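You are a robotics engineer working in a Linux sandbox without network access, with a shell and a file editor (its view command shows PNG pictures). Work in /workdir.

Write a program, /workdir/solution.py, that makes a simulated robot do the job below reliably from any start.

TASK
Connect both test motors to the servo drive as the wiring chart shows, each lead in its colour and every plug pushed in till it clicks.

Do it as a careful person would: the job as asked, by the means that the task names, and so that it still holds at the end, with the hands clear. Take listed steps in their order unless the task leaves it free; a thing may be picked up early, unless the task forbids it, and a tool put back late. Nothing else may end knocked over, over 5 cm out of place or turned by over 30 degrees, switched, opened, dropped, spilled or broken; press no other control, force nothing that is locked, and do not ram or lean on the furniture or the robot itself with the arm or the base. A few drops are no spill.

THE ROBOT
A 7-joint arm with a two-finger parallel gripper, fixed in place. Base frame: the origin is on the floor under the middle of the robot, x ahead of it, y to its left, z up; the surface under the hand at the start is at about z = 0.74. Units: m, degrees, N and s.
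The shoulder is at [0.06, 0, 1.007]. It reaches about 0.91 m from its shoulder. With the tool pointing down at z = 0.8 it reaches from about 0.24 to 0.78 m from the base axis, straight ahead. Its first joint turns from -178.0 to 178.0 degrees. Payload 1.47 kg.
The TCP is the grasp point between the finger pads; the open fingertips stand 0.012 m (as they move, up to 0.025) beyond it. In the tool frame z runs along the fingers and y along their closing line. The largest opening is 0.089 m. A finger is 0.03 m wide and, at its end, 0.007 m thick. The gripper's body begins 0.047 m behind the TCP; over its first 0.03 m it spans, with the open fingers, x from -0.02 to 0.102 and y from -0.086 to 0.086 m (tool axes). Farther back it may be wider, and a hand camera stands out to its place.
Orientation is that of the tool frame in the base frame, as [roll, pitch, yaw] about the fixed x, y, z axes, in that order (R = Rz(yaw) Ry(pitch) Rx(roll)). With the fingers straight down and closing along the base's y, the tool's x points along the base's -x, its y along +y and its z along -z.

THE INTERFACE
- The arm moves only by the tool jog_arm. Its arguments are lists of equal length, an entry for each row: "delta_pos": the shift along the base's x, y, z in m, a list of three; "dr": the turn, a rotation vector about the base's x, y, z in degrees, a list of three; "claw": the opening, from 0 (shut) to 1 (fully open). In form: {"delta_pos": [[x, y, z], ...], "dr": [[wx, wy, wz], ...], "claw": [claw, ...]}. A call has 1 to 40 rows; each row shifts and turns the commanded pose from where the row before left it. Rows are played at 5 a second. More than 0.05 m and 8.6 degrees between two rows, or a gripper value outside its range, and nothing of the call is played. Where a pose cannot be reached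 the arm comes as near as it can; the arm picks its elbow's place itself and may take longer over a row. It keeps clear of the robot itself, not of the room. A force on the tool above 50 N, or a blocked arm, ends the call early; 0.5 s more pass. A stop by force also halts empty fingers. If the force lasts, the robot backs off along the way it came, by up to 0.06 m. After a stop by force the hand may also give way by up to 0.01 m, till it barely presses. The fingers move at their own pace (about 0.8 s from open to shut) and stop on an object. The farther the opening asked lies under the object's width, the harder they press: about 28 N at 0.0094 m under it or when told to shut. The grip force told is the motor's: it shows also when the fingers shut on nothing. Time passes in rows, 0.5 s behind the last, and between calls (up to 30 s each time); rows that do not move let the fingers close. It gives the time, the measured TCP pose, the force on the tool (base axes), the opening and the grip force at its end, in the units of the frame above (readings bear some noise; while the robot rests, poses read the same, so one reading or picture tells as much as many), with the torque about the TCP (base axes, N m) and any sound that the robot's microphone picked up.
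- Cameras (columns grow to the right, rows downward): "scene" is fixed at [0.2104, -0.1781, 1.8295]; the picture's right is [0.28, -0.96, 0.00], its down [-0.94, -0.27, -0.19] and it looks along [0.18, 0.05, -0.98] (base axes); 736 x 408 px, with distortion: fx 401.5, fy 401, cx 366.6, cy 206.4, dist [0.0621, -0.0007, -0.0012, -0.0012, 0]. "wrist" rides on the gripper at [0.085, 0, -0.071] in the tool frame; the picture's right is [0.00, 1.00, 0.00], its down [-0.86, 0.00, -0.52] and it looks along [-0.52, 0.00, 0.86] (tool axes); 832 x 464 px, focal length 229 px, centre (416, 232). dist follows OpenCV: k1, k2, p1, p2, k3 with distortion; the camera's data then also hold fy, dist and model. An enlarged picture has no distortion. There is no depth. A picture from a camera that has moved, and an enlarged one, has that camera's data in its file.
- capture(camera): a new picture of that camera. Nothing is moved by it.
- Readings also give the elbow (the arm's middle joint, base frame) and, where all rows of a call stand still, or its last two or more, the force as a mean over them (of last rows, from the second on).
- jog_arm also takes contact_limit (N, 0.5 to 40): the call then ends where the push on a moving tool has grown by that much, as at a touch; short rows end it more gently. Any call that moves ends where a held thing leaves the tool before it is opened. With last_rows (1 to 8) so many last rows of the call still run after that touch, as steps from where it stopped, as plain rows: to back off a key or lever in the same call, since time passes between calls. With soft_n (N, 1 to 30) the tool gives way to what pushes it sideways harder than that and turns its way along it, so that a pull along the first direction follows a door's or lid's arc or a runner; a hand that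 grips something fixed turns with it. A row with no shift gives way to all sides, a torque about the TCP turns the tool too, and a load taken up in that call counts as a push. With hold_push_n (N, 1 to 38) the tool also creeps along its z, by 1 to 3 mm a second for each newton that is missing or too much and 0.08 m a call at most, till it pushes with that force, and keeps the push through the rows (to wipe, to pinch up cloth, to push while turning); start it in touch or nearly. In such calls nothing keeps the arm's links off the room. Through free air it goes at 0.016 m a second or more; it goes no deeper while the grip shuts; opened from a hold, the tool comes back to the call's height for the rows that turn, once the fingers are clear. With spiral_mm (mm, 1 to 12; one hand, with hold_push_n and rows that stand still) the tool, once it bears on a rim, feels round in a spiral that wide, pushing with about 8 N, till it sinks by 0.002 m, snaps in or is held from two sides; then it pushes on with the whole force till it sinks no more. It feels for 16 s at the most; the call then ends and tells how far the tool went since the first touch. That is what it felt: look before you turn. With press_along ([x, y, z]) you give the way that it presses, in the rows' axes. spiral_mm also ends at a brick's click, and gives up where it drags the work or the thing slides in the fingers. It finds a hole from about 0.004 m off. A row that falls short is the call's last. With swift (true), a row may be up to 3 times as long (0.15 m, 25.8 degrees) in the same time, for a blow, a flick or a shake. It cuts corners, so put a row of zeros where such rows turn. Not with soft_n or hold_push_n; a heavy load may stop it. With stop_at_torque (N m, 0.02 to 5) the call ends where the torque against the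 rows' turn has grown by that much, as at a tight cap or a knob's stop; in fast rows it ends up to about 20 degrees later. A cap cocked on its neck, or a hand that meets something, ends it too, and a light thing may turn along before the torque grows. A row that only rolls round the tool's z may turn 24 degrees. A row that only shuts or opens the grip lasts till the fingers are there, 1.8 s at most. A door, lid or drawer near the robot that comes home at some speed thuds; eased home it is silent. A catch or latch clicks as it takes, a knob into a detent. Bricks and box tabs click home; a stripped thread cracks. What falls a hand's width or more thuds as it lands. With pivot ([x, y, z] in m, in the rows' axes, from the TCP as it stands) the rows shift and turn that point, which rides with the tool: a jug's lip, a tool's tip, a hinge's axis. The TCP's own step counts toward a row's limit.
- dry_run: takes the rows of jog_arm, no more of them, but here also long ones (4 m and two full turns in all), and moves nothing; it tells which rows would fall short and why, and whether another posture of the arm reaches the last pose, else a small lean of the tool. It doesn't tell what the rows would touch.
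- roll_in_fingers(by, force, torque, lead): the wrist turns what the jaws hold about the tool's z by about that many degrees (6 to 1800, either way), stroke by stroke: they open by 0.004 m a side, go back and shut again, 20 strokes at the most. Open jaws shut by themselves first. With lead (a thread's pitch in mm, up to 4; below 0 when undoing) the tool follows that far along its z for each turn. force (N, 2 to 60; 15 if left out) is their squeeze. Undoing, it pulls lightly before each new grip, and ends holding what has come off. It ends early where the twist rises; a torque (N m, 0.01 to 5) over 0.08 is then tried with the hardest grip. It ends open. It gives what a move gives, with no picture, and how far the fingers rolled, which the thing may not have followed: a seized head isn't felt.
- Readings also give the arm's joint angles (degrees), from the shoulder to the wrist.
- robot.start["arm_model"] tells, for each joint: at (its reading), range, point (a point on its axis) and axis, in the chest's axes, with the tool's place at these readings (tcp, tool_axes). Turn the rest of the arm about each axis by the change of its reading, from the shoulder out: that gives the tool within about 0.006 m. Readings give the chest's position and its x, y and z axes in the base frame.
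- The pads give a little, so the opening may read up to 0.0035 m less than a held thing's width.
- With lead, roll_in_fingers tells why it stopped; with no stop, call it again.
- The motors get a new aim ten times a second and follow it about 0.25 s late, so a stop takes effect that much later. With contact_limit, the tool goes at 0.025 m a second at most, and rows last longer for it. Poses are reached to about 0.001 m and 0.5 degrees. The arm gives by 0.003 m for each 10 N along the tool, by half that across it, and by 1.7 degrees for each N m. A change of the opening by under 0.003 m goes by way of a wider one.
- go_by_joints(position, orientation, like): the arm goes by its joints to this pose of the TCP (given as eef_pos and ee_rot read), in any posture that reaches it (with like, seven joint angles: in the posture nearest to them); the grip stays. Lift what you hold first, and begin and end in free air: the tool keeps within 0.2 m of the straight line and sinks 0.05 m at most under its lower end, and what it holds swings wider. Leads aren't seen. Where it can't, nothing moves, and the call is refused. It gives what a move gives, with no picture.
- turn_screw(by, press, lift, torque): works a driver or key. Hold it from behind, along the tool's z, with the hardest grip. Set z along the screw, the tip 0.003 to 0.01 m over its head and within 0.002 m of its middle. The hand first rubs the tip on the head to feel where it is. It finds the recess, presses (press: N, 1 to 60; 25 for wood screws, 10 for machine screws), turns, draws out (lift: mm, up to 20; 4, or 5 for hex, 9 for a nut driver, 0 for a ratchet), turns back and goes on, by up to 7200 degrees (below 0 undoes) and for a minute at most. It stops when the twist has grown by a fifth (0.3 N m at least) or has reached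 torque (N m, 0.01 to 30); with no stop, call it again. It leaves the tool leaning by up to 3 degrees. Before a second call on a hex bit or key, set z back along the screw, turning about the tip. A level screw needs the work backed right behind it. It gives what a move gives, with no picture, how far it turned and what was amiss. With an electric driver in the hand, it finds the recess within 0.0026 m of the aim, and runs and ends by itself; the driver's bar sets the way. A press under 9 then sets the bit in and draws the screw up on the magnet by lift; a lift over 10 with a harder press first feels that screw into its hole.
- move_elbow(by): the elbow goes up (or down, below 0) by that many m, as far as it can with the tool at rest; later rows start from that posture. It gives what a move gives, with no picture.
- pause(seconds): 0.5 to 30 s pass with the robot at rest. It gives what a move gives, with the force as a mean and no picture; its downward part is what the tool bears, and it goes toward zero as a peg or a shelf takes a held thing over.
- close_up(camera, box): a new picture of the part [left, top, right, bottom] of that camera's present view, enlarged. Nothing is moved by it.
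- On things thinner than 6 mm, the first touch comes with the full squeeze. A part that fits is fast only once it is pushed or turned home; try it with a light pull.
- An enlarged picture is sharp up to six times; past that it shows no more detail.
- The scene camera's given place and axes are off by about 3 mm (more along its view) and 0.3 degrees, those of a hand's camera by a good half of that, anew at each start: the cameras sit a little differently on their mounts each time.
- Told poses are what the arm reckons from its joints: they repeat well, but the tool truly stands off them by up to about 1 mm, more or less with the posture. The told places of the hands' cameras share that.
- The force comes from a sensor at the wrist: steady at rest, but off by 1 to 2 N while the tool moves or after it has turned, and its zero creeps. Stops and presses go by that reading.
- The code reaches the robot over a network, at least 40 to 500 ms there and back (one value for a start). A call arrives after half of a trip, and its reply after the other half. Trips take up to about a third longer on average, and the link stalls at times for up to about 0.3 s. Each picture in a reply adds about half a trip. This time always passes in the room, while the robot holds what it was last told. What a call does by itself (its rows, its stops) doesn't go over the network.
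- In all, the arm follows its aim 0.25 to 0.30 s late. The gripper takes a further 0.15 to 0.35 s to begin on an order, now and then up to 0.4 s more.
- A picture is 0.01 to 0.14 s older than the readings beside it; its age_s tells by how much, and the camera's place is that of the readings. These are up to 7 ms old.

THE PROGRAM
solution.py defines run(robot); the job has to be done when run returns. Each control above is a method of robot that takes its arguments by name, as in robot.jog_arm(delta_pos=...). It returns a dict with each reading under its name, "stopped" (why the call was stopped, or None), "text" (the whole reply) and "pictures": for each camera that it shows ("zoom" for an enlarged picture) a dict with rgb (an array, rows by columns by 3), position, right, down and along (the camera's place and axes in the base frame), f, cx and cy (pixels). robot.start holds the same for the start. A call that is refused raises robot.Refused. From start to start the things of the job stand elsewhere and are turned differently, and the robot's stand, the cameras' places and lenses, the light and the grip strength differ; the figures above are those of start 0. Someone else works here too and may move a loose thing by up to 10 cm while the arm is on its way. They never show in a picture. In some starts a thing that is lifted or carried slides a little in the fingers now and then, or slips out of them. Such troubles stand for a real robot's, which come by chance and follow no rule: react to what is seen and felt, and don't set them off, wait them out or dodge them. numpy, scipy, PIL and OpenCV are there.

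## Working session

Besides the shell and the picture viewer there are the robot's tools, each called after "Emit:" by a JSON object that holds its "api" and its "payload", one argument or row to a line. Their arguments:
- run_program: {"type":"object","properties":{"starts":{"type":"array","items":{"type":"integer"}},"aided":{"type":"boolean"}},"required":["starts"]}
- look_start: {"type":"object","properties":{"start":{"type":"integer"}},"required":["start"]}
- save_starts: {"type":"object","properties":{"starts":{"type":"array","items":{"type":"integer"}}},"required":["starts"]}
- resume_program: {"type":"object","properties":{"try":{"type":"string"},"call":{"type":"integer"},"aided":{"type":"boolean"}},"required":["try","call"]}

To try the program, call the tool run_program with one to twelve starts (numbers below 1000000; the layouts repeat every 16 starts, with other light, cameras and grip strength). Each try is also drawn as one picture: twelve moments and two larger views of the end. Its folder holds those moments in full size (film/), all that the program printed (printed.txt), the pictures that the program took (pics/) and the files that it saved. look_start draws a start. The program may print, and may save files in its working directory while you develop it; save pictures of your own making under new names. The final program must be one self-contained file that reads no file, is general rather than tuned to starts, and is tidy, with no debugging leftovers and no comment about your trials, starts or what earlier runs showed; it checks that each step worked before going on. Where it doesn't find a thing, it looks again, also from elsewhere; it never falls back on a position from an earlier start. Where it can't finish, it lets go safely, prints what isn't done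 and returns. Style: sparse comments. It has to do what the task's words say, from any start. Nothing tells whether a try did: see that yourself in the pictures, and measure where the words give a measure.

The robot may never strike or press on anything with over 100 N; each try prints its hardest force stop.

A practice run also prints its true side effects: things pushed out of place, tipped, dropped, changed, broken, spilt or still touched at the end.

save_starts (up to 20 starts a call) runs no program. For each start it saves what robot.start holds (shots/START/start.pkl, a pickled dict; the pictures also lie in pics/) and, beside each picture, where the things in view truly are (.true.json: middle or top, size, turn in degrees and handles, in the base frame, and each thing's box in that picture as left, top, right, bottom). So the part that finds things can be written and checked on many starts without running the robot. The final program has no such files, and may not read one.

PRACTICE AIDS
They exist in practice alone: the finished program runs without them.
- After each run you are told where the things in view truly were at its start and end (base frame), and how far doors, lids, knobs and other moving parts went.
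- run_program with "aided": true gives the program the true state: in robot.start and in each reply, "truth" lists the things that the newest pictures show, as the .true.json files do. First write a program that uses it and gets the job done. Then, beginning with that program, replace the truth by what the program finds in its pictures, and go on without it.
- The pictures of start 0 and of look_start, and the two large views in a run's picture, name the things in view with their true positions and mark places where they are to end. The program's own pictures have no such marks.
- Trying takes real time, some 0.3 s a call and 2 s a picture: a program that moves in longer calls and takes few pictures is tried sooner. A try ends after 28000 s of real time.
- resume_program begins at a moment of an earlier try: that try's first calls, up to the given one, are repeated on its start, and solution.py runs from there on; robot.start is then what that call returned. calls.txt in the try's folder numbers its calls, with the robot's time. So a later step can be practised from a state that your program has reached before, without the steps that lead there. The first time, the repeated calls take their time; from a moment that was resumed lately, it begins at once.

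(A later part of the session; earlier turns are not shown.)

```bash
cd /workdir && wc -l src/*.py dev/*.py && cat src/00_head.py src/10_view.py src/20_arm.py
```

```text
   71 src/00_head.py
  126 src/10_view.py
  170 src/20_arm.py
  126 src/30_rig.py
   98 src/40_plug.py
  113 src/50_survey.py
  153 src/60_plan.py
  333 src/70_job.py
   10 src/90_run.py
   26 dev/base.py
   17 dev/geo.py
   52 dev/hooks.py
   15 dev/lib.py
   20 dev/m1.py
   23 dev/m2.py
    9 dev/mont.py
    9 dev/t1.py
    8 dev/t2.py
    7 dev/x_run.py
 1386 total
"""Wires two test motors to a servo drive as the chart behind them shows.

Once the rig is found, all places are in the bench frame: its origin is on the
floor under the middle of the drive's front, x points into the sockets, y to
the left and z up.
"""
import itertools
from collections import Counter
from dataclasses import dataclass
from functools import cached_property

import cv2
import numpy as np
from scipy import ndimage, optimize, sparse
from scipy.sparse.csgraph import dijkstra
from scipy.spatial.transform import Rotation

TABLE = 0.74
UP = np.array([0.0, 0.0, 1.0])
SHOULDER = np.array([0.06, 0.0, 1.007])
REACH = 0.712
FULL_OPENING = 0.089
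FINGERTIP = 0.025
CARRY_Z = TABLE + 0.085
CLEAR_Z = TABLE + 0.15

# log(R/G) and log(B/G), measured from the bench top's.
HUES = {"orange": (0.44, -0.56), "purple": (0.08, 0.55), "green": (-0.57, -0.32)}
BODY_RADIUS = {"orange": 0.0085, "purple": 0.0065, "green": 0.0065}
CABLE_RADIUS = {"orange": 0.003, "purple": 0.0024, "green": 0.0024}
CABLE_LENGTH = 0.36
LINK = 0.005
# Stations along a plug, from its middle.
BOOT_END, BODY_REAR, COLLAR, BODY_FRONT, PIN_TIP = -0.028, -0.016, 0.009, 0.017, 0.028
GRIP_STATIONS = (-0.006, -0.003, -0.01, -0.014)
PINCH_OPENING = 0.016
SOCKET_HEIGHT = 0.042
RING_RADII = (0.00375, 0.00515)
TERMINALS = ["left PWR", "left BRK", "left ENC", "X1", "X2", "X3", "X4", "X5", "X6",
             "right PWR", "right BRK", "right ENC"]
DRIVE = range(3, 9)


class Trouble(Exception):
    """A step that did not work."""


def unit(v):
    return np.asarray(v, float) / np.linalg.norm(v)


def wrap(degrees):
    return (degrees + 180.0) % 360.0 - 180.0


def bearing(v):
    return float(np.degrees(np.arctan2(v[1], v[0])))


def frame(heading, rise=0.0):
    """Columns: forward, left and up of something that points this way."""
    h, r = np.radians(heading), np.radians(rise)
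    ch, sh, cr, sr = np.cos(h), np.sin(h), np.cos(r), np.sin(r)
    return np.array([[ch * cr, -sh, -ch * sr], [sh * cr, ch, -sh * sr], [sr, 0.0, cr]])


def sample(image, pixels):
    pixels = np.asarray(pixels)
    return ndimage.map_coordinates(image, [pixels[..., 1], pixels[..., 0]], order=1)


# ---------------------------------------------------------------- pictures

def chroma(rgb):
    logs = np.log(np.asarray(rgb, np.float32) + 14.0)
    return np.stack([logs[..., 0] - logs[..., 1], logs[..., 2] - logs[..., 1]], -1)


def colour_scores(rgb, neutral):
    """For each lead colour a map that is near 1 on it and near 0 elsewhere."""
    c = chroma(rgb) - np.float32(neutral)
    scores = {}
    for name, (a, b) in HUES.items():
        along = c[..., 0] * a + c[..., 1] * b
        across = np.abs(c[..., 0] * b - c[..., 1] * a)
        scores[name] = np.clip((along - 0.7 * across) / (a * a + b * b), 0, 1)
    return scores


@dataclass
class Sheet:
    """A raster laid on a plane in space."""
    corner: np.ndarray
    across: np.ndarray
    down: np.ndarray
    size: tuple
    pitch: float

    @classmethod
    def spanning(cls, origin, across, down, columns, rows, pitch):
        corner = np.asarray(origin) + across * columns[0] + down * rows[0]
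        size = (round((columns[1] - columns[0]) / pitch), round((rows[1] - rows[0]) / pitch))
        return cls(corner, across, down, size, pitch)

    def place(self, pixels):
        return self.corner + np.asarray(pixels) @ np.array([self.across, self.down]) * self.pitch

    def pixel(self, places):
        return (np.asarray(places) - self.corner) @ np.array([self.across, self.down]).T / self.pitch

    def places_of(self, mask):
        return self.place(np.argwhere(mask)[:, ::-1])


class View:
    def __init__(self, picture, turn=np.eye(3), origin=np.zeros(3)):
        self.rgb = np.ascontiguousarray(picture["rgb"], np.float32)
        self.grey = self.rgb.mean(2)
        self.position = turn.T @ (np.asarray(picture["position"]) - origin)
        axes = np.array([picture[k] for k in ("right", "down", "along")]) @ turn
        f = picture["f"]
        self.matrix = np.array([[f, 0, picture["cx"] - 0.5], [0, f, picture["cy"] - 0.5], [0, 0, 1]]) @ axes

    @cached_property
    def colours(self):
        """Colour scores against the picture's own light background."""
        coarse = cv2.resize(self.rgb, None, fx=0.125, fy=0.125, interpolation=cv2.INTER_AREA).reshape(-1, 3)
        light = coarse.min(1) > 0.7 * np.percentile(coarse.min(1), 90)
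        return colour_scores(cv2.GaussianBlur(self.rgb, (0, 0), 0.6), np.median(chroma(coarse[light]), 0))

    @cached_property
    def dark(self):
        """Near 1 on black things."""
        level = cv2.GaussianBlur(self.rgb, (0, 0), 0.6).max(2) / np.percentile(self.grey, 85)
        return np.clip((0.68 - level) / 0.2, 0, 1) * np.clip(1.6 - 3 * np.max(list(self.colours.values()), 0), 0, 1)

    def project(self, places):
        q = (np.asarray(places) - self.position) @ self.matrix.T
        return q[..., :2] / q[..., 2:]

    def at_height(self, pixels, z):
        rays = np.c_[pixels, np.ones(len(pixels))] @ np.linalg.inv(self.matrix).T
        rays = rays[rays[:, 2] < -0.05]
        return self.position + rays * ((z - self.position[2]) / rays[:, 2:])

    def flatten(self, image, sheet, outside=0.0):
        """The image as it falls on the sheet."""
        h = self.matrix @ np.array([sheet.across * sheet.pitch, sheet.down * sheet.pitch,
                                    sheet.corner - self.position]).T
        flat = cv2.warpPerspective(image, h, sheet.size, flags=cv2.INTER_LINEAR | cv2.WARP_INVERSE_MAP,
                                   borderValue=(outside,) * 3)
        flat[np.add.outer(np.arange(sheet.size[1]) * h[2, 1], np.arange(sheet.size[0]) * h[2, 0]) < -h[2, 2]] = outside
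        return flat


def meeting_point(places, directions):
    """The point nearest to several lines."""
    across = [np.eye(3) - np.outer(unit(d), unit(d)) for d in directions]
    return np.linalg.solve(sum(across), sum(a @ p for a, p in zip(across, places)))


def peaks(score, spacing, floor):
    """Pixels of the local maxima, best first."""
    score = score.copy()
    while True:
        _, value, _, pixel = cv2.minMaxLoc(score)
        if value < floor:
            return
        yield np.array(pixel), value
        cv2.circle(score, pixel, int(spacing), floor - 1.0, -1)


def routes(cost, ends):
    """For each pair of end pixels, the cost and the pixels of the cheapest way between them."""
    rows, columns = cost.shape
    index = np.arange(cost.size).reshape(cost.shape)
    pairs = ((index[:, :-1], index[:, 1:], 1.0), (index[:-1], index[1:], 1.0),
             (index[:-1, :-1], index[1:, 1:], 1.414), (index[:-1, 1:], index[1:, :-1], 1.414))
    first = np.concatenate([a.ravel() for a, _, _ in pairs])
    second = np.concatenate([b.ravel() for _, b, _ in pairs])
    length = np.concatenate([np.full(a.size, k) for a, _, k in pairs])
    graph = sparse.csr_matrix((length * (cost.flat[first] + cost.flat[second]) / 2, (first, second)),
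                              shape=(cost.size, cost.size))
    nodes = [index[row, column] for column, row in np.clip(np.round(ends), 0, [columns - 1, rows - 1]).astype(int)]
    distance, before = dijkstra(graph, directed=False, indices=nodes[:-1], return_predecessors=True)
    found = {}
    for i, j in itertools.combinations(range(len(nodes)), 2):
        way = [nodes[j]]
        while way[-1] != nodes[i]:
            way.append(before[i, way[-1]])
        found[i, j] = (distance[i, nodes[j]], np.array(np.divmod(way[::-1], columns))[::-1].T)
    return found


PAIRINGS = (((0, 1), (2, 3)), ((0, 2), (1, 3)), ((0, 3), (1, 2)))


# ---------------------------------------------------------------- the arm

TOOL_IN_HAND = np.diag([-1.0, 1.0, -1.0])


class Arm:
    """Moves and looks in the bench frame. A hand frame is forward, left, up, with the camera behind."""

    def __init__(self, robot):
        self.robot = robot
        self.turn, self.origin = np.eye(3), np.zeros(3)
        self.camera_shift = np.zeros(3)
        self.reading = robot.start
        self.opening = min(self.width, FULL_OPENING)
        self.aim, self.aim_hand = self.position, self.hand

    @property
    def position(self):
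        return self.turn.T @ (np.array(self.reading["eef_pos"]) - self.origin)

    @property
    def hand(self):
        tool = Rotation.from_euler("xyz", self.reading["ee_rot"], degrees=True).as_matrix()
        return self.turn.T @ tool @ TOOL_IN_HAND

    @property
    def width(self):
        return self.reading["grip_width"]

    @property
    def force(self):
        return self.turn.T @ np.array(self.reading["contact_force"])

    @property
    def shoulder(self):
        return self.turn.T @ (SHOULDER - self.origin)

    @property
    def side(self):
        """1 if the wrist is wound for work on the left, -1 for the right."""
        return 1 if self.reading["joint angles"][6] < 0 else -1

    def rebase(self, origin, heading):
        turn, origin = frame(heading), np.array([origin[0], origin[1], 0.0])
        self.aim, self.aim_hand = turn.T @ (self.aim - origin), turn.T @ self.aim_hand
        self.origin, self.turn = self.origin + self.turn @ origin, self.turn @ turn

    def _rows(self, poses, step, turn_step):
        shifts, turns = [], []
        position, hand = self.aim, self.aim_hand
        for goal, goal_hand in poses:
            shift = self.turn @ (np.asarray(goal) - position)
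            turn = self.turn @ Rotation.from_matrix(goal_hand @ hand.T).as_rotvec(degrees=True)
            count = int(max(np.linalg.norm(shift) / step, np.linalg.norm(turn) / turn_step)) + 1
            shifts += [(shift / count).tolist()] * count
            turns += [(turn / count).tolist()] * count
            position, hand = np.asarray(goal), goal_hand
        return shifts, turns

    def can_follow(self, poses):
        shifts, turns = self._rows(poses, 0.3, 45.0)
        reply = self.robot.dry_run(delta_pos=shifts, dr=turns, claw=[self.opening / FULL_OPENING] * len(shifts))
        return "fall short" not in reply["text"]

    def move(self, goal=None, hand=None, opening=None, step=0.04, limit=None, free=True):
        """A straight move, ended by a push of limit newtons. True if it ran to its end."""
        goal = self.aim if goal is None else np.array(goal, float)
        hand = self.aim_hand if hand is None else hand
        if opening is not None:
            self.opening = opening
        shifts, turns = self._rows([(goal, hand)], step, 8.0)
        guard = {} if limit is None else {"contact_limit": limit}
        for i in range(0, len(shifts), 40):
            rows = shifts[i:i + 40]
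            self.reading = self.robot.jog_arm(delta_pos=rows, dr=turns[i:i + 40],
                                              claw=[self.opening / FULL_OPENING] * len(rows), **guard)
            if "out of reach" in self.reading["text"]:
                self.aim, self.aim_hand = self.position, self.hand
                return False
            if self.reading["stopped"]:
                way = (goal - self.aim) / max(np.linalg.norm(goal - self.aim), 1e-6)
                self.aim = self.aim + way * (way @ (self.position - self.aim))
                self.aim_hand = self.hand if np.linalg.norm(np.sum(turns, 0)) > 1.0 else hand
                return False
        self.aim, self.aim_hand = goal, hand
        if free:
            self._track()
        return True

    def _track(self):
        """Rows count from the commanded pose, which is never told: follow it by the readings in free air."""
        miss = self.position - self.aim
        twist = Rotation.from_matrix(self.hand @ self.aim_hand.T).as_rotvec()
        gain = 1.0 if np.linalg.norm(miss) > 0.002 or np.linalg.norm(twist) > 0.015 else 0.25
        self.aim = self.aim + gain * miss
        self.aim_hand = Rotation.from_rotvec(gain * twist).as_matrix() @ self.aim_hand

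    def grip(self, opening):
        self.move(opening=opening, free=False)

    def rise(self, z):
        if self.aim[2] < z - 0.002:
            self.move([*self.aim[:2], z], step=0.025)

    def wind(self, side, heading=0.0, afresh=False):
        """Winds the wrist for one side, with the elbow out to the other, where it spares the last joint."""
        joints = self.reading["joint angles"]
        if side == self.side and joints[1] > 10 and 15 < joints[2] * side < 130 and not afresh:
            return
        home = self.shoulder + 0.43 * frame(heading)[:, 0]
        self.rise(TABLE + 0.17)
        swing = wrap(heading - bearing(self.aim - self.shoulder))
        if np.linalg.norm(self.aim - home) > 0.03 and abs(swing) < 70:
            self.move(home, frame(swing) @ self.aim_hand)
        tool = self.turn @ frame(heading + 18 * side) @ TOOL_IN_HAND
        base = heading + bearing(self.turn[:, 0])
        try:
            self.reading = self.robot.go_by_joints(
                position=(self.turn @ home + self.origin).tolist(),
                orientation=Rotation.from_matrix(tool).as_euler("xyz", degrees=True).tolist(),
                like=[base - 80 * side, 36, 95 * side, 115, -35 * side, 75, -172 * side])
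        except self.robot.Refused as refusal:
            raise Trouble(f"the arm could not change its posture ({refusal})")
        self.aim, self.aim_hand = home, frame(heading + 18 * side)
        self._track()

    def look(self, centre=(416, 232), zoom=1.0):
        """A picture from the hand, enlarged about a pixel of the whole view."""
        half = np.array([416.0, 232.0]) / zoom
        centre = np.clip(centre, half, np.array([832, 464]) - half)
        box = np.round(np.r_[centre - half, centre + half]).astype(int).tolist()
        view = View(self.robot.close_up(camera="wrist", box=box)["pictures"]["zoom"], self.turn, self.origin)
        view.position = view.position + self.hand @ self.camera_shift
        return view

    def pixel_of(self, place):
        """Roughly where a place shows in the hand camera's whole view."""
        ray = self.hand.T @ (np.asarray(place) - self.position) - [-0.085, 0, 0.071]
        depth = ray @ [0.517, 0, -0.856]
        return np.array([416 + 229 * ray[1] / depth, 232 + 229 * (ray @ [0.856, 0, 0.517]) / depth])

    def look_at(self, place, zoom):
        return self.look(self.pixel_of(place), zoom)

    def calibrate(self):
        """Finds how the camera sits on its mount from the corners of the open fingertips."""
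        self.camera_shift = np.zeros(3)
        view = self.look((416, 272), 3.0)
        ahead, left, up = self.hand.T
        corners, rays = [], []
        for side in (1, -1):
            corner = self.position - 0.015 * ahead + side * (self.width / 2 + 0.007) * left - 0.012 * up
            sheet = Sheet.spanning(corner, -side * left, up, (-0.008, 0.014), (-0.011, 0.02), 0.0001)
            flat = cv2.GaussianBlur(np.log(view.flatten(view.rgb.max(2), sheet) + 20), (0, 0), 2.0)
            drop_up, drop_in = (np.clip(-g, 0, None) for g in np.gradient(flat))
            score = np.sqrt(np.abs(cv2.blur(drop_up, (36, 1), anchor=(0, 0))[:-100, 10:-50]
                                   * cv2.blur(drop_in, (1, 80), anchor=(0, 0))[20:-80, :-60]))
            _, value, _, pixel = cv2.minMaxLoc(score)
            if value < 0.04:
                raise Trouble("the fingertips do not stand out in the picture")
            corners.append(corner)
            rays.append(sheet.place(pixel) - view.position)
            log('corner', value, self.hand.T @ (sheet.place(pixel) - corner))  # DEV
        camera = meeting_point(corners, rays)
        if np.linalg.norm(np.cross(corners[0] - camera, unit(rays[0]))) > 0.001:
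            raise Trouble("the fingertips were not made out")
        self.camera_shift = self.hand.T @ (camera - view.position)
        log('shift', self.camera_shift)  # DEV
```

```bash
cd /workdir && cat src/70_job.py src/90_run.py dev/hooks.py dev/build.sh dev/lib.py
```

```text
# ---------------------------------------------------------------- the job

def retry(step, variants):
    """Runs step with one variant after the other until it works."""
    for variant in variants[:-1]:
        try:
            return step(variant)
        except Trouble as trouble:
            print(f"Looking again: {trouble}.")
    return step(variants[-1])


class Job:
    def __init__(self, robot):
        self.robot, self.arm = robot, Arm(robot)
        self.wiring, self.sockets, self.leads = [], [], []
        self.seated = {}
        self.setbacks = Counter()

    # ---- getting to know the rig

    def prepare(self):
        arm = self.arm
        guess = bearing_of_leads([View(picture) for picture in self.robot.start["pictures"].values()])
        if guess is None:
            guess = bearing(arm.position - SHOULDER)
        arm.grip(FULL_OPENING)
        arm.rebase(*retry(self.find_rig, [guess + turn for turn in (0, -30, 30, -65, 65)]))
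        self.wiring = retry(self.look_at_chart, [(0.0, 2.4), (0.08, 1.9), (-0.08, 1.9), (0.0, 3.0)])
        log('wiring', self.wiring)  # DEV
        try:
            retry(self.calibrate, [(-0.2, 0.0), (-0.22, 0.05), (-0.18, -0.05), (-0.25, 0.1)])
        except Trouble as trouble:
            print(f"Going by the camera's told place: {trouble}.")
        self.sockets = retry(self.look_at_sockets, [7, 10, 13])

    def find_rig(self, guess):
        arm = self.arm
        arm.wind(arm.side, guess, afresh=True)
        arm.move(SHOULDER + 0.38 * frame(guess)[:, 0] + 0.08 * UP, frame(guess, 18))
        middle, heading = find_front(arm.look(), guess)
        arm.move(middle - 0.17 * frame(heading)[:, 0] + 0.33 * UP, frame(heading, 12))
        return find_front(arm.look(), heading)

    def look_at_chart(self, variant):
        y, zoom = variant
        self.arm.move([-0.11, y, TABLE + 0.42], frame(0, 30))
        return read_chart(self.arm.look_at([0.2, 0.0, TABLE + 0.14], zoom))

    def calibrate(self, place):
        self.arm.move([*place, CLEAR_Z - 0.03], frame(0))
        self.arm.calibrate()

    def look_at_sockets(self, stops):
        arm, views = self.arm, []
        for y in arm.side * np.linspace(0.32, -0.32, stops):
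            place = np.array([-0.03, y, CLEAR_Z - 0.025])
            if bearing(place - arm.shoulder) * arm.side < -15:
                arm.wind(-arm.side)
            arm.move(place, frame(0))
            views.append(arm.look_at([0.0, y, TABLE + SOCKET_HEIGHT], 2.0))
        sockets = map_sockets(views)
        for colour, *terminals in self.wiring:
            if any(sockets[k].wide != (colour == "orange") for k in terminals):
                raise Trouble(f"a socket for the {colour} plugs seems to be of another size")
        return sockets

    # ---- looking over the leads

    def survey(self, y):
        arm = self.arm
        arm.rise(CLEAR_Z - 0.02)
        arm.move([-0.125, y, TABLE + 0.36], frame(0, -12), FULL_OPENING, step=0.045)
        tiles = [arm.look((u, 0), 1.75) for u in sorted({min(arm.pixel_of([-0.1, -0.62, TABLE])[0] + 238, 416),
                                                         max(arm.pixel_of([-0.1, 0.62, TABLE])[0] - 238, 416)})]
        survey = Survey(tiles)
        seated = list(self.seated.values())
        leads = []
        for colour in HUES:
            plugs = [plug for plug in seated if plug.colour == colour]
            found = survey.loose_plugs(colour, seated)
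            log('   found', colour, 4 - len(plugs), [(*np.round(p.centre[:2], 3).tolist(), int(p.heading), round(s, 2)) for p, s in found])  # DEV
            plugs += [plug for plug, _ in found[:4 - len(plugs)]]
            if len(plugs) < 4:
                raise Trouble(f"a {colour} plug is not in view")
            leads += survey.trace(plugs, [tuple(wire[1:]) for wire in self.wiring if wire[0] == colour])
        self.leads = leads
        dev_survey(self, survey, tiles)  # DEV

    def look_over(self):
        middle = self.arm.shoulder[1]
        retry(self.survey, [y * self.arm.side + 0.3 * middle for y in (0.15, 0.0, 0.3, -0.12)])

    # ---- taking a plug

    def reachable(self, position, heading):
        """The hand frame for this heading, leaning as far as the arm's reach asks."""
        outward = frame(bearing(position - self.arm.shoulder))
        return outward @ frame(0, lean_needed(position, self.arm.shoulder)) @ outward.T @ frame(heading)

    def wind_for(self, poses):
        """Winds the wrist for the side on which all these (place, heading) poses leave it most play."""
        arm = self.arm

        def play(side):
            return min(side * wrap(bearing(place - arm.shoulder) - heading)
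                       + np.interp(np.linalg.norm((place - arm.shoulder)[:2]), (0.45, 0.6, 0.72), (42, 28, 0))
                       for place, heading in poses)

        side = arm.side if play(arm.side) > min(15, play(-arm.side)) else -arm.side
        arm.wind(side)
        return play(side)

    def look_down_on(self, place, heading, opening):
        """Two close pictures: from straight above, and with the fingers over the place."""
        arm = self.arm
        above = np.r_[place[:2], CLEAR_Z]
        tilt = 0.0
        while tilt < 30 and lean_needed(above + 0.085 * frame(heading)[:, 0], arm.shoulder) > tilt:
            tilt += 5.0
        hand = frame(heading, tilt)
        goal = above + (hand @ [0.085, 0, -0.071]) * [1, 1, 0]
        while lean_needed(goal, arm.shoulder) > 0.6 * tilt:
            goal = goal - 0.005 * frame(bearing(goal - arm.shoulder))[:, 0]
        if not arm.move(goal, hand, opening):
            raise Trouble("the hand could not get above it")
        top = arm.look_at(place, 3.0)
        hover = np.r_[place[:2], CARRY_Z + 0.01]
        hand = self.reachable(hover, heading)
        if goal[0] > -0.04:
            arm.move(np.r_[place[:2], CLEAR_Z - 0.02], hand)
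        if not arm.move(hover, hand):
            raise Trouble("the hand could not get above it")
        return top, arm.look_at(place, 3.0)

    def examine(self, plug):
        """The plug's exact pose, and what lies around it as seen from above."""
        views = self.look_down_on(plug.at(GRIP_STATIONS[0]), plug.heading, 2 * plug.radius + 0.008)
        starts = [(a, b, 0, 0, 0) for a in (-0.004, 0, 0.004) for b in (-0.004, 0, 0.004)]
        exact, score = fit_plug(views, lambda v: Plug(plug.colour, plug.centre + v[:3], plug.heading + v[3], v[4]),
                                (0.002, 0.002, 0.002, 5.0, 4.0), starts)
        dev_truth(self, 'examine', exact, score)  # DEV
        if score < 0.3:
            raise Trouble("it is no longer where it was seen")
        top = views[0]
        points = []
        for colour, scores in top.colours.items():
            mask = cv2.erode((scores > 0.5).astype(np.uint8), np.ones((3, 3), np.uint8))[::2, ::2]
            seen = top.at_height(2.0 * np.argwhere(mask)[:, ::-1], exact.centre[2])
            if colour == plug.colour:
                local = (seen - exact.centre) @ frame(exact.heading)
                seen = seen[(np.abs(local[:, 1]) > plug.radius + 0.002) | (np.abs(local[:, 0]) > 0.045)]
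            points.append(seen)
        points += [other.outline() for lead in self.leads for other in lead.ends if other is not plug]
        return exact, np.vstack(points)

    def grip_pose(self, plug, obstacles):
        """The hand's pose for gripping the plug, or None if there is no room for the fingers."""
        opening, best = 2 * plug.radius + 0.008, (-0.0015, None)
        for rank, station in enumerate(GRIP_STATIONS):
            middle = plug.at(station)
            hand = self.reachable(middle + 0.02 * UP, plug.heading)
            position = middle + (FINGERTIP - 0.007) * hand[:, 2]
            lowest = TABLE + 0.0012 + FINGERTIP * hand[2, 2] + np.abs(hand[2, :2]) @ [0.015, opening / 2 + 0.007]
            position[2] = max(position[2], lowest)
            room = room_for_fingers(middle, plug.heading, opening, obstacles)
            log('   room', station, room, hand_is_clear(position, hand, opening, self.seated.values()), hand[2, 2])  # DEV
            worth = min(room, 0.002) - 0.0001 * rank
            if worth > best[0] and hand[2, 2] > 0.996 and hand_is_clear(position, hand, opening, self.seated.values()):
                best = (worth, (position, hand))
        return best[1]

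    def pick(self, plug, position, hand):
        """Grips and lifts the plug. Gives its pose in the hand."""
        arm = self.arm
        arm.move(np.r_[position[:2], CARRY_Z - 0.01], hand)
        arm.move(position, step=0.005, limit=6.0, free=False)
        if arm.position[2] - FINGERTIP > plug.centre[2] - 0.002:
            raise Trouble("the fingers met something on their way down")
        arm.grip(0.0)
        if abs(arm.width + 0.0005 - 2 * plug.radius) > 0.002:
            raise Trouble(f"the fingers closed to {arm.width * 1000:.1f} mm")
        held = plug.moved(arm.hand.T, -arm.hand.T @ arm.position)
        arm.move(np.r_[arm.aim[:2], CARRY_Z], step=0.012)
        self.check_grip(plug)
        return Plug(plug.colour, held.centre * [1, 0, 1], 0.0, held.rise)

    def check_grip(self, plug):
        if self.arm.width < 2 * plug.radius - 0.004:
            raise Trouble("it slipped out of the fingers")

    def let_go(self):
        """Opens the fingers a little, low over the bench if they hold something, and rises."""
        arm = self.arm
        if arm.opening == 0.0 and arm.width > 0.002:
            arm.move(np.r_[min(arm.aim[0], -0.06), arm.aim[1], TABLE + FINGERTIP + 0.003],
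                     step=0.005, limit=6.0, free=False)
        if arm.opening == 0.0:
            arm.grip(max(arm.width + 0.009, 0.012))
        arm.rise(CLEAR_Z - 0.02)

    def lay_down(self, lead, end, held):
        arm = self.arm
        rest = plan_rest(lead, end, self.leads, arm.position, arm.shoulder)
        position = rest.centre - rest.axes @ held.centre
        arm.rise(CARRY_Z)
        arm.move(np.r_[position[:2], CARRY_Z], rest.axes, step=0.012)
        self.let_go()

    def pull_free(self, lead, end):
        """Draws a buried or hemmed-in plug into the open by its cable."""
        arm, colour = self.arm, lead.ends[end].colour
        place, heading, shift = plan_pull(lead, end, self.leads, arm.shoulder)
        if abs(heading) > 100:
            heading = wrap(heading + 180)
        arm.rise(CLEAR_Z)
        self.wind_for([(place, heading), (place + shift, heading)])
        views = self.look_down_on(place, heading, PINCH_OPENING)
        seen = views[0].at_height(np.argwhere(views[0].colours[colour] > 0.5)[:, ::-1], place[2])
        local = (seen - place) @ frame(heading)
        local = local[(np.abs(local[:, 0]) < 0.014) & (np.abs(local[:, 1]) < 0.011)]
        if len(local) < 300:
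            raise Trouble("its cable is no longer where it was seen")
        slope, offset = np.polyfit(local[:, 0], local[:, 1], 1)
        place = place + offset * frame(heading)[:, 1]
        arm.move(np.r_[place[:2], CARRY_Z - 0.01], frame(heading + np.degrees(np.arctan(slope))))
        arm.move(np.r_[place[:2], max(TABLE + 0.0005, place[2] - 0.015) + FINGERTIP], step=0.005, limit=6.0, free=False)
        arm.grip(0.0)
        if not 0.002 < arm.width < 0.012:
            raise Trouble(f"the fingers closed to {arm.width * 1000:.1f} mm on its cable")
        arm.move(arm.aim + 0.008 * UP, step=0.005, free=False)
        arm.move(arm.aim + shift, step=0.005, limit=8.0, free=False)
        self.let_go()

    # ---- plugging in

    def pose_at(self, socket, held, gap):
        """The hand's pose that holds the pin's tip this far in front of the socket."""
        axes = frame(socket.heading)
        hand = axes @ held.axes.T
        return socket.mouth - gap * axes[:, 0] - hand @ held.at(PIN_TIP), hand

    def look_in_hand(self, held):
        """The plug's pose between the fingers as it is now, and the picture."""
        arm = self.arm
        self.check_grip(held)
        view = arm.look((416, 295), 3.4)
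        position, hand = arm.position, arm.hand
        sight = unit(held.centre - hand.T @ (view.position - position)) * [1, 0, 1]
        square = np.cross(sight, [0, 1, 0])

        def pose_of(v):
            centre = held.centre + v[0] * square + v[1] * sight + [0, v[3], 0]
            return Plug(held.colour, centre, 0.0, held.rise + v[2]).moved(hand, position)

        starts = [(a, 0, tilt, 0) for a in np.arange(-0.01, 0.0101, 0.002) for tilt in (-20, -10, 0, 10, 20)]
        plug, score = fit_plug([view], pose_of, (0.001, 0.002, 3.0, 0.0005), starts)
        dev_truth(self, 'inhand', plug, score)  # DEV
        if score < 0.5:
            raise Trouble("it does not lie properly between the fingers")
        log('   held was', held.centre, held.rise, 'now', plug.moved(hand.T, -hand.T @ position))  # DEV
        return plug.moved(hand.T, -hand.T @ position), view

    def depth_in(self, socket, held):
        tip = self.arm.position + self.arm.hand @ held.at(PIN_TIP)
        return (tip - socket.mouth) @ frame(socket.heading)[:, 0]

    def push_home(self, socket, held):
        """Pushes the pin in. True once it has clicked."""
        arm, inward = self.arm, frame(socket.heading)[:, 0]
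        position, hand = self.pose_at(socket, held, 0.003)
        arm.move(position, hand, step=0.005)
        arm.move(arm.aim + 0.02 * inward, step=0.002, limit=18.0, free=False)
        for limit in (8.0, 8.0, None):
            depth = self.depth_in(socket, held)
            log('   depth', depth, arm.force)  # DEV
            if "snap" in arm.reading["text"] or "click" in arm.reading["text"]:
                return True
            if depth < 0.003 or limit is None:
                return False
            arm.move(arm.aim + 0.004 * inward, step=0.001, free=False)

    def plug_in(self, lead, end, held):
        arm, terminal = self.arm, lead.goals[end]
        socket = self.sockets[terminal]
        position, hand = self.pose_at(socket, held, 0.012)
        if not arm.move(np.r_[position[:2], CARRY_Z], hand, step=0.012):
            self.check_grip(held)
            self.lay_down(lead, end, held)
            raise Trouble("the arm could not carry it to the socket")
        for attempt in range(4):
            arm.move(*self.pose_at(socket, held, 0.012), step=0.008)
            held, view = self.look_in_hand(held)
            rings = find_rings(view, socket.mouth, 0.012)
            log('   ring', [r[0] - socket.mouth for r in rings])  # DEV
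            if abs(held.rise) > 20 or not hand_is_clear(*self.pose_at(socket, held, BODY_FRONT - PIN_TIP), arm.width, []):
                break
            if self.push_home(socket, held):
                self.seated[terminal] = Plug.seated_in(socket, held.colour, terminal)
                arm.move(arm.position, free=False)
                arm.grip(2 * held.radius + 0.01)
                arm.move(arm.aim + [-0.003, 0, 0.07], step=0.02)
                return
        self.lay_down(lead, end, held)
        raise Trouble("it did not go in as it was held")

    def work_on(self, lead, end):
        plug, socket = lead.ends[end], self.sockets[lead.goals[end]]
        self.wind_for([(plug.centre, plug.heading), (socket.mouth - [0.03, 0, 0], socket.heading)])
        plug, obstacles = self.examine(plug)
        pose = self.grip_pose(plug, obstacles)
        if pose is None:
            self.pull_free(lead, end)
            return
        self.plug_in(lead, end, self.pick(plug, *pose))

    def connect_all(self):
        for _ in range(24):
            if len(self.seated) == len(TERMINALS):
                break
            self.look_over()
            lead, end = choose_plug(self.leads, self.sockets, self.arm.side, self.setbacks)
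            log('WORK', lead.ends[end].colour, TERMINALS[lead.goals[end]], lead.ends[end].centre, lead.ends[end].heading)  # DEV
            try:
                self.work_on(lead, end)
            except Trouble as trouble:
                print(f"The {lead.ends[end].colour} plug for {TERMINALS[lead.goals[end]]}: {trouble}.")
                log('TROUBLE', trouble)  # DEV
                self.setbacks[lead.goals[end]] += 1
                self.let_go()
        self.look_over()


def run(robot):
    job = Job(robot)
    try:
        job.prepare()
        job.connect_all()
    except Trouble as trouble:
        print(f"Stopping: {trouble}.")
    job.let_go()
    missing = [name for k, name in enumerate(TERMINALS) if k not in job.seated]
    print(f"Not plugged in: {', '.join(missing)}." if missing else "All twelve plugs have clicked in as the chart shows.")

# ================= development hooks =================
import pickle as _pk
_LOG = open('log.txt', 'w')
_N = [0]
def log(*a):
    print(*[np.round(x, 4).tolist() if isinstance(x, (np.ndarray, float, np.floating)) else x for x in a], file=_LOG, flush=True)
class _Spy:
    def __init__(s, r): s._r = r; s.start = r.start; s.Refused = r.Refused; s.truth = r.start.get('truth'); s.n = 0
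    def __getattr__(s, name):
        def call(**kw):
            s.n += 1; _N[0] = s.n
            r = getattr(s._r, name)(**kw)
            if r.get('pictures'): s.truth = r.get('truth')
            if 'eef_pos' in r:
                extra = [l[:150] for l in r['text'].split('\n') if not l.startswith(('t:', 'eef', 'ee_rot', 'contact_f', 'torque', 'grip_w', 'grasp_f', 'joint', 'elbow', 'chest', 'mean f'))]
                log('    #%d' % s.n, name[:3], 't', r['t'], r['eef_pos'], 'F', r['contact_force'], 'w', r['grip_width'], 'J', [int(j) for j in r['joint angles']], kw.get('contact_limit', ''), *extra)
            elif name == 'dry_run': log('    #%d dry' % s.n, r['text'][:200])
            return r
        return call
_look = Arm.look
def _look2(self, *a, **k):
    import sys
    v = _look(self, *a, **k)
    f = sys._getframe(1)
    while f.f_code.co_name in ('look_at', '<listcomp>'): f = f.f_back
    v.tag = '%04d_%s' % (_N[0], f.f_code.co_name)
    _pk.dump(dict(jpg=cv2.imencode('.jpg', v.rgb[:, :, ::-1].astype(np.uint8), [cv2.IMWRITE_JPEG_QUALITY, 97, cv2.IMWRITE_JPEG_SAMPLING_FACTOR, cv2.IMWRITE_JPEG_SAMPLING_FACTOR_444])[1], position=v.position, matrix=v.matrix, turn=self.turn, origin=self.origin, tcp=self.position, hand=self.hand, width=self.width, shift=self.camera_shift, truth=self.robot.truth), open('v%s.pkl' % v.tag, 'wb'))
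    log('    #%d look' % _N[0], v.tag)
    return v
Arm.look = _look2
_run = run
def run(robot):
    _run(_Spy(robot))
def dev_truth(job, tag, plug, score):
    arm = job.arm; T = [t for t in job.robot.truth or [] if t['name'] == plug.colour + ' plug']
    msg = ''
    if T:
        t = min(T, key=lambda t: np.linalg.norm(arm.turn.T @ (np.array(t['centre']) - arm.origin) - plug.centre))
        err = plug.centre - arm.turn.T @ (np.array(t['centre']) - arm.origin)
        msg = 'err mm %s yaw %.1f tilt %s' % (np.round(err * 1000, 1).tolist(), (plug.heading + bearing(arm.turn[:, 0]) - t['yaw']) % 180 - 90, t['tilt'])
    log('  ', tag, plug.centre, round(plug.heading, 1), round(plug.rise, 1), 'score', round(score, 2), msg)
def dev_survey(job, survey, tiles):
    im = np.max([v.flatten(v.rgb, survey.sheet) for v in tiles], 0)
    im = cv2.resize(np.ascontiguousarray(im[:, :, ::-1].astype(np.uint8)), None, fx=1.5, fy=1.5)
    for lead in job.leads:
        for p in survey.pixel(lead.path[::2]): cv2.circle(im, (p * 1.5 + .25).round().astype(int).tolist(), 1, (255, 255, 255), -1)
        for e in lead.ends:
            a, b = (survey.pixel(e.at(np.array([0, 0.04]))) * 1.5 + .25).round().astype(int).tolist()
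            cv2.line(im, a, b, (0, 0, 255) if e.terminal is None else (255, 0, 0), 1)
    log('   lengths', [round(len(l.path) * LINK, 3) for l in job.leads])
    cv2.imwrite('s%04d.jpg' % _N[0], im.transpose(1, 0, 2)[::-1, ::-1][:440, 90:-90])
#!/bin/bash
cd /workdir
if [ "$1" = final ]; then cat src/*.py | grep -v '# DEV$' > solution.py; else cat src/*.py dev/hooks.py > solution.py; fi
python3 -m py_compile solution.py; date
import glob,pickle,time,sys,os,json
exec(''.join(open(f).read() for f in sorted(glob.glob('/workdir/src/[0-8]*.py'))))
sys.path.insert(0,'/workdir/dev')
from mont import mont
np.set_printoptions(precision=4,suppress=True,linewidth=200)
def log(*a): pass
def loadv(p):
    d=pickle.load(open(p,'rb')); v=View.__new__(View)
    v.rgb=cv2.imdecode(d['jpg'],1)[:,:,::-1].astype(np.float32); v.grey=v.rgb.mean(2)
    for k in d:
        if k!='jpg': setattr(v,k,d[k])
    v.tag=p.split('/')[-2].split('_')[1]+' '+os.path.basename(p)[1:-4]; v.path=p
    return v
def bgr(a): return np.ascontiguousarray(np.clip(a,0,255)[:,:,::-1].astype(np.uint8))
def runs(lo,hi=None): return [r for r in sorted(glob.glob('/workdir/runs/*')) if lo<=int(os.path.basename(r).split('_')[0])<=(hi or lo)]
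```

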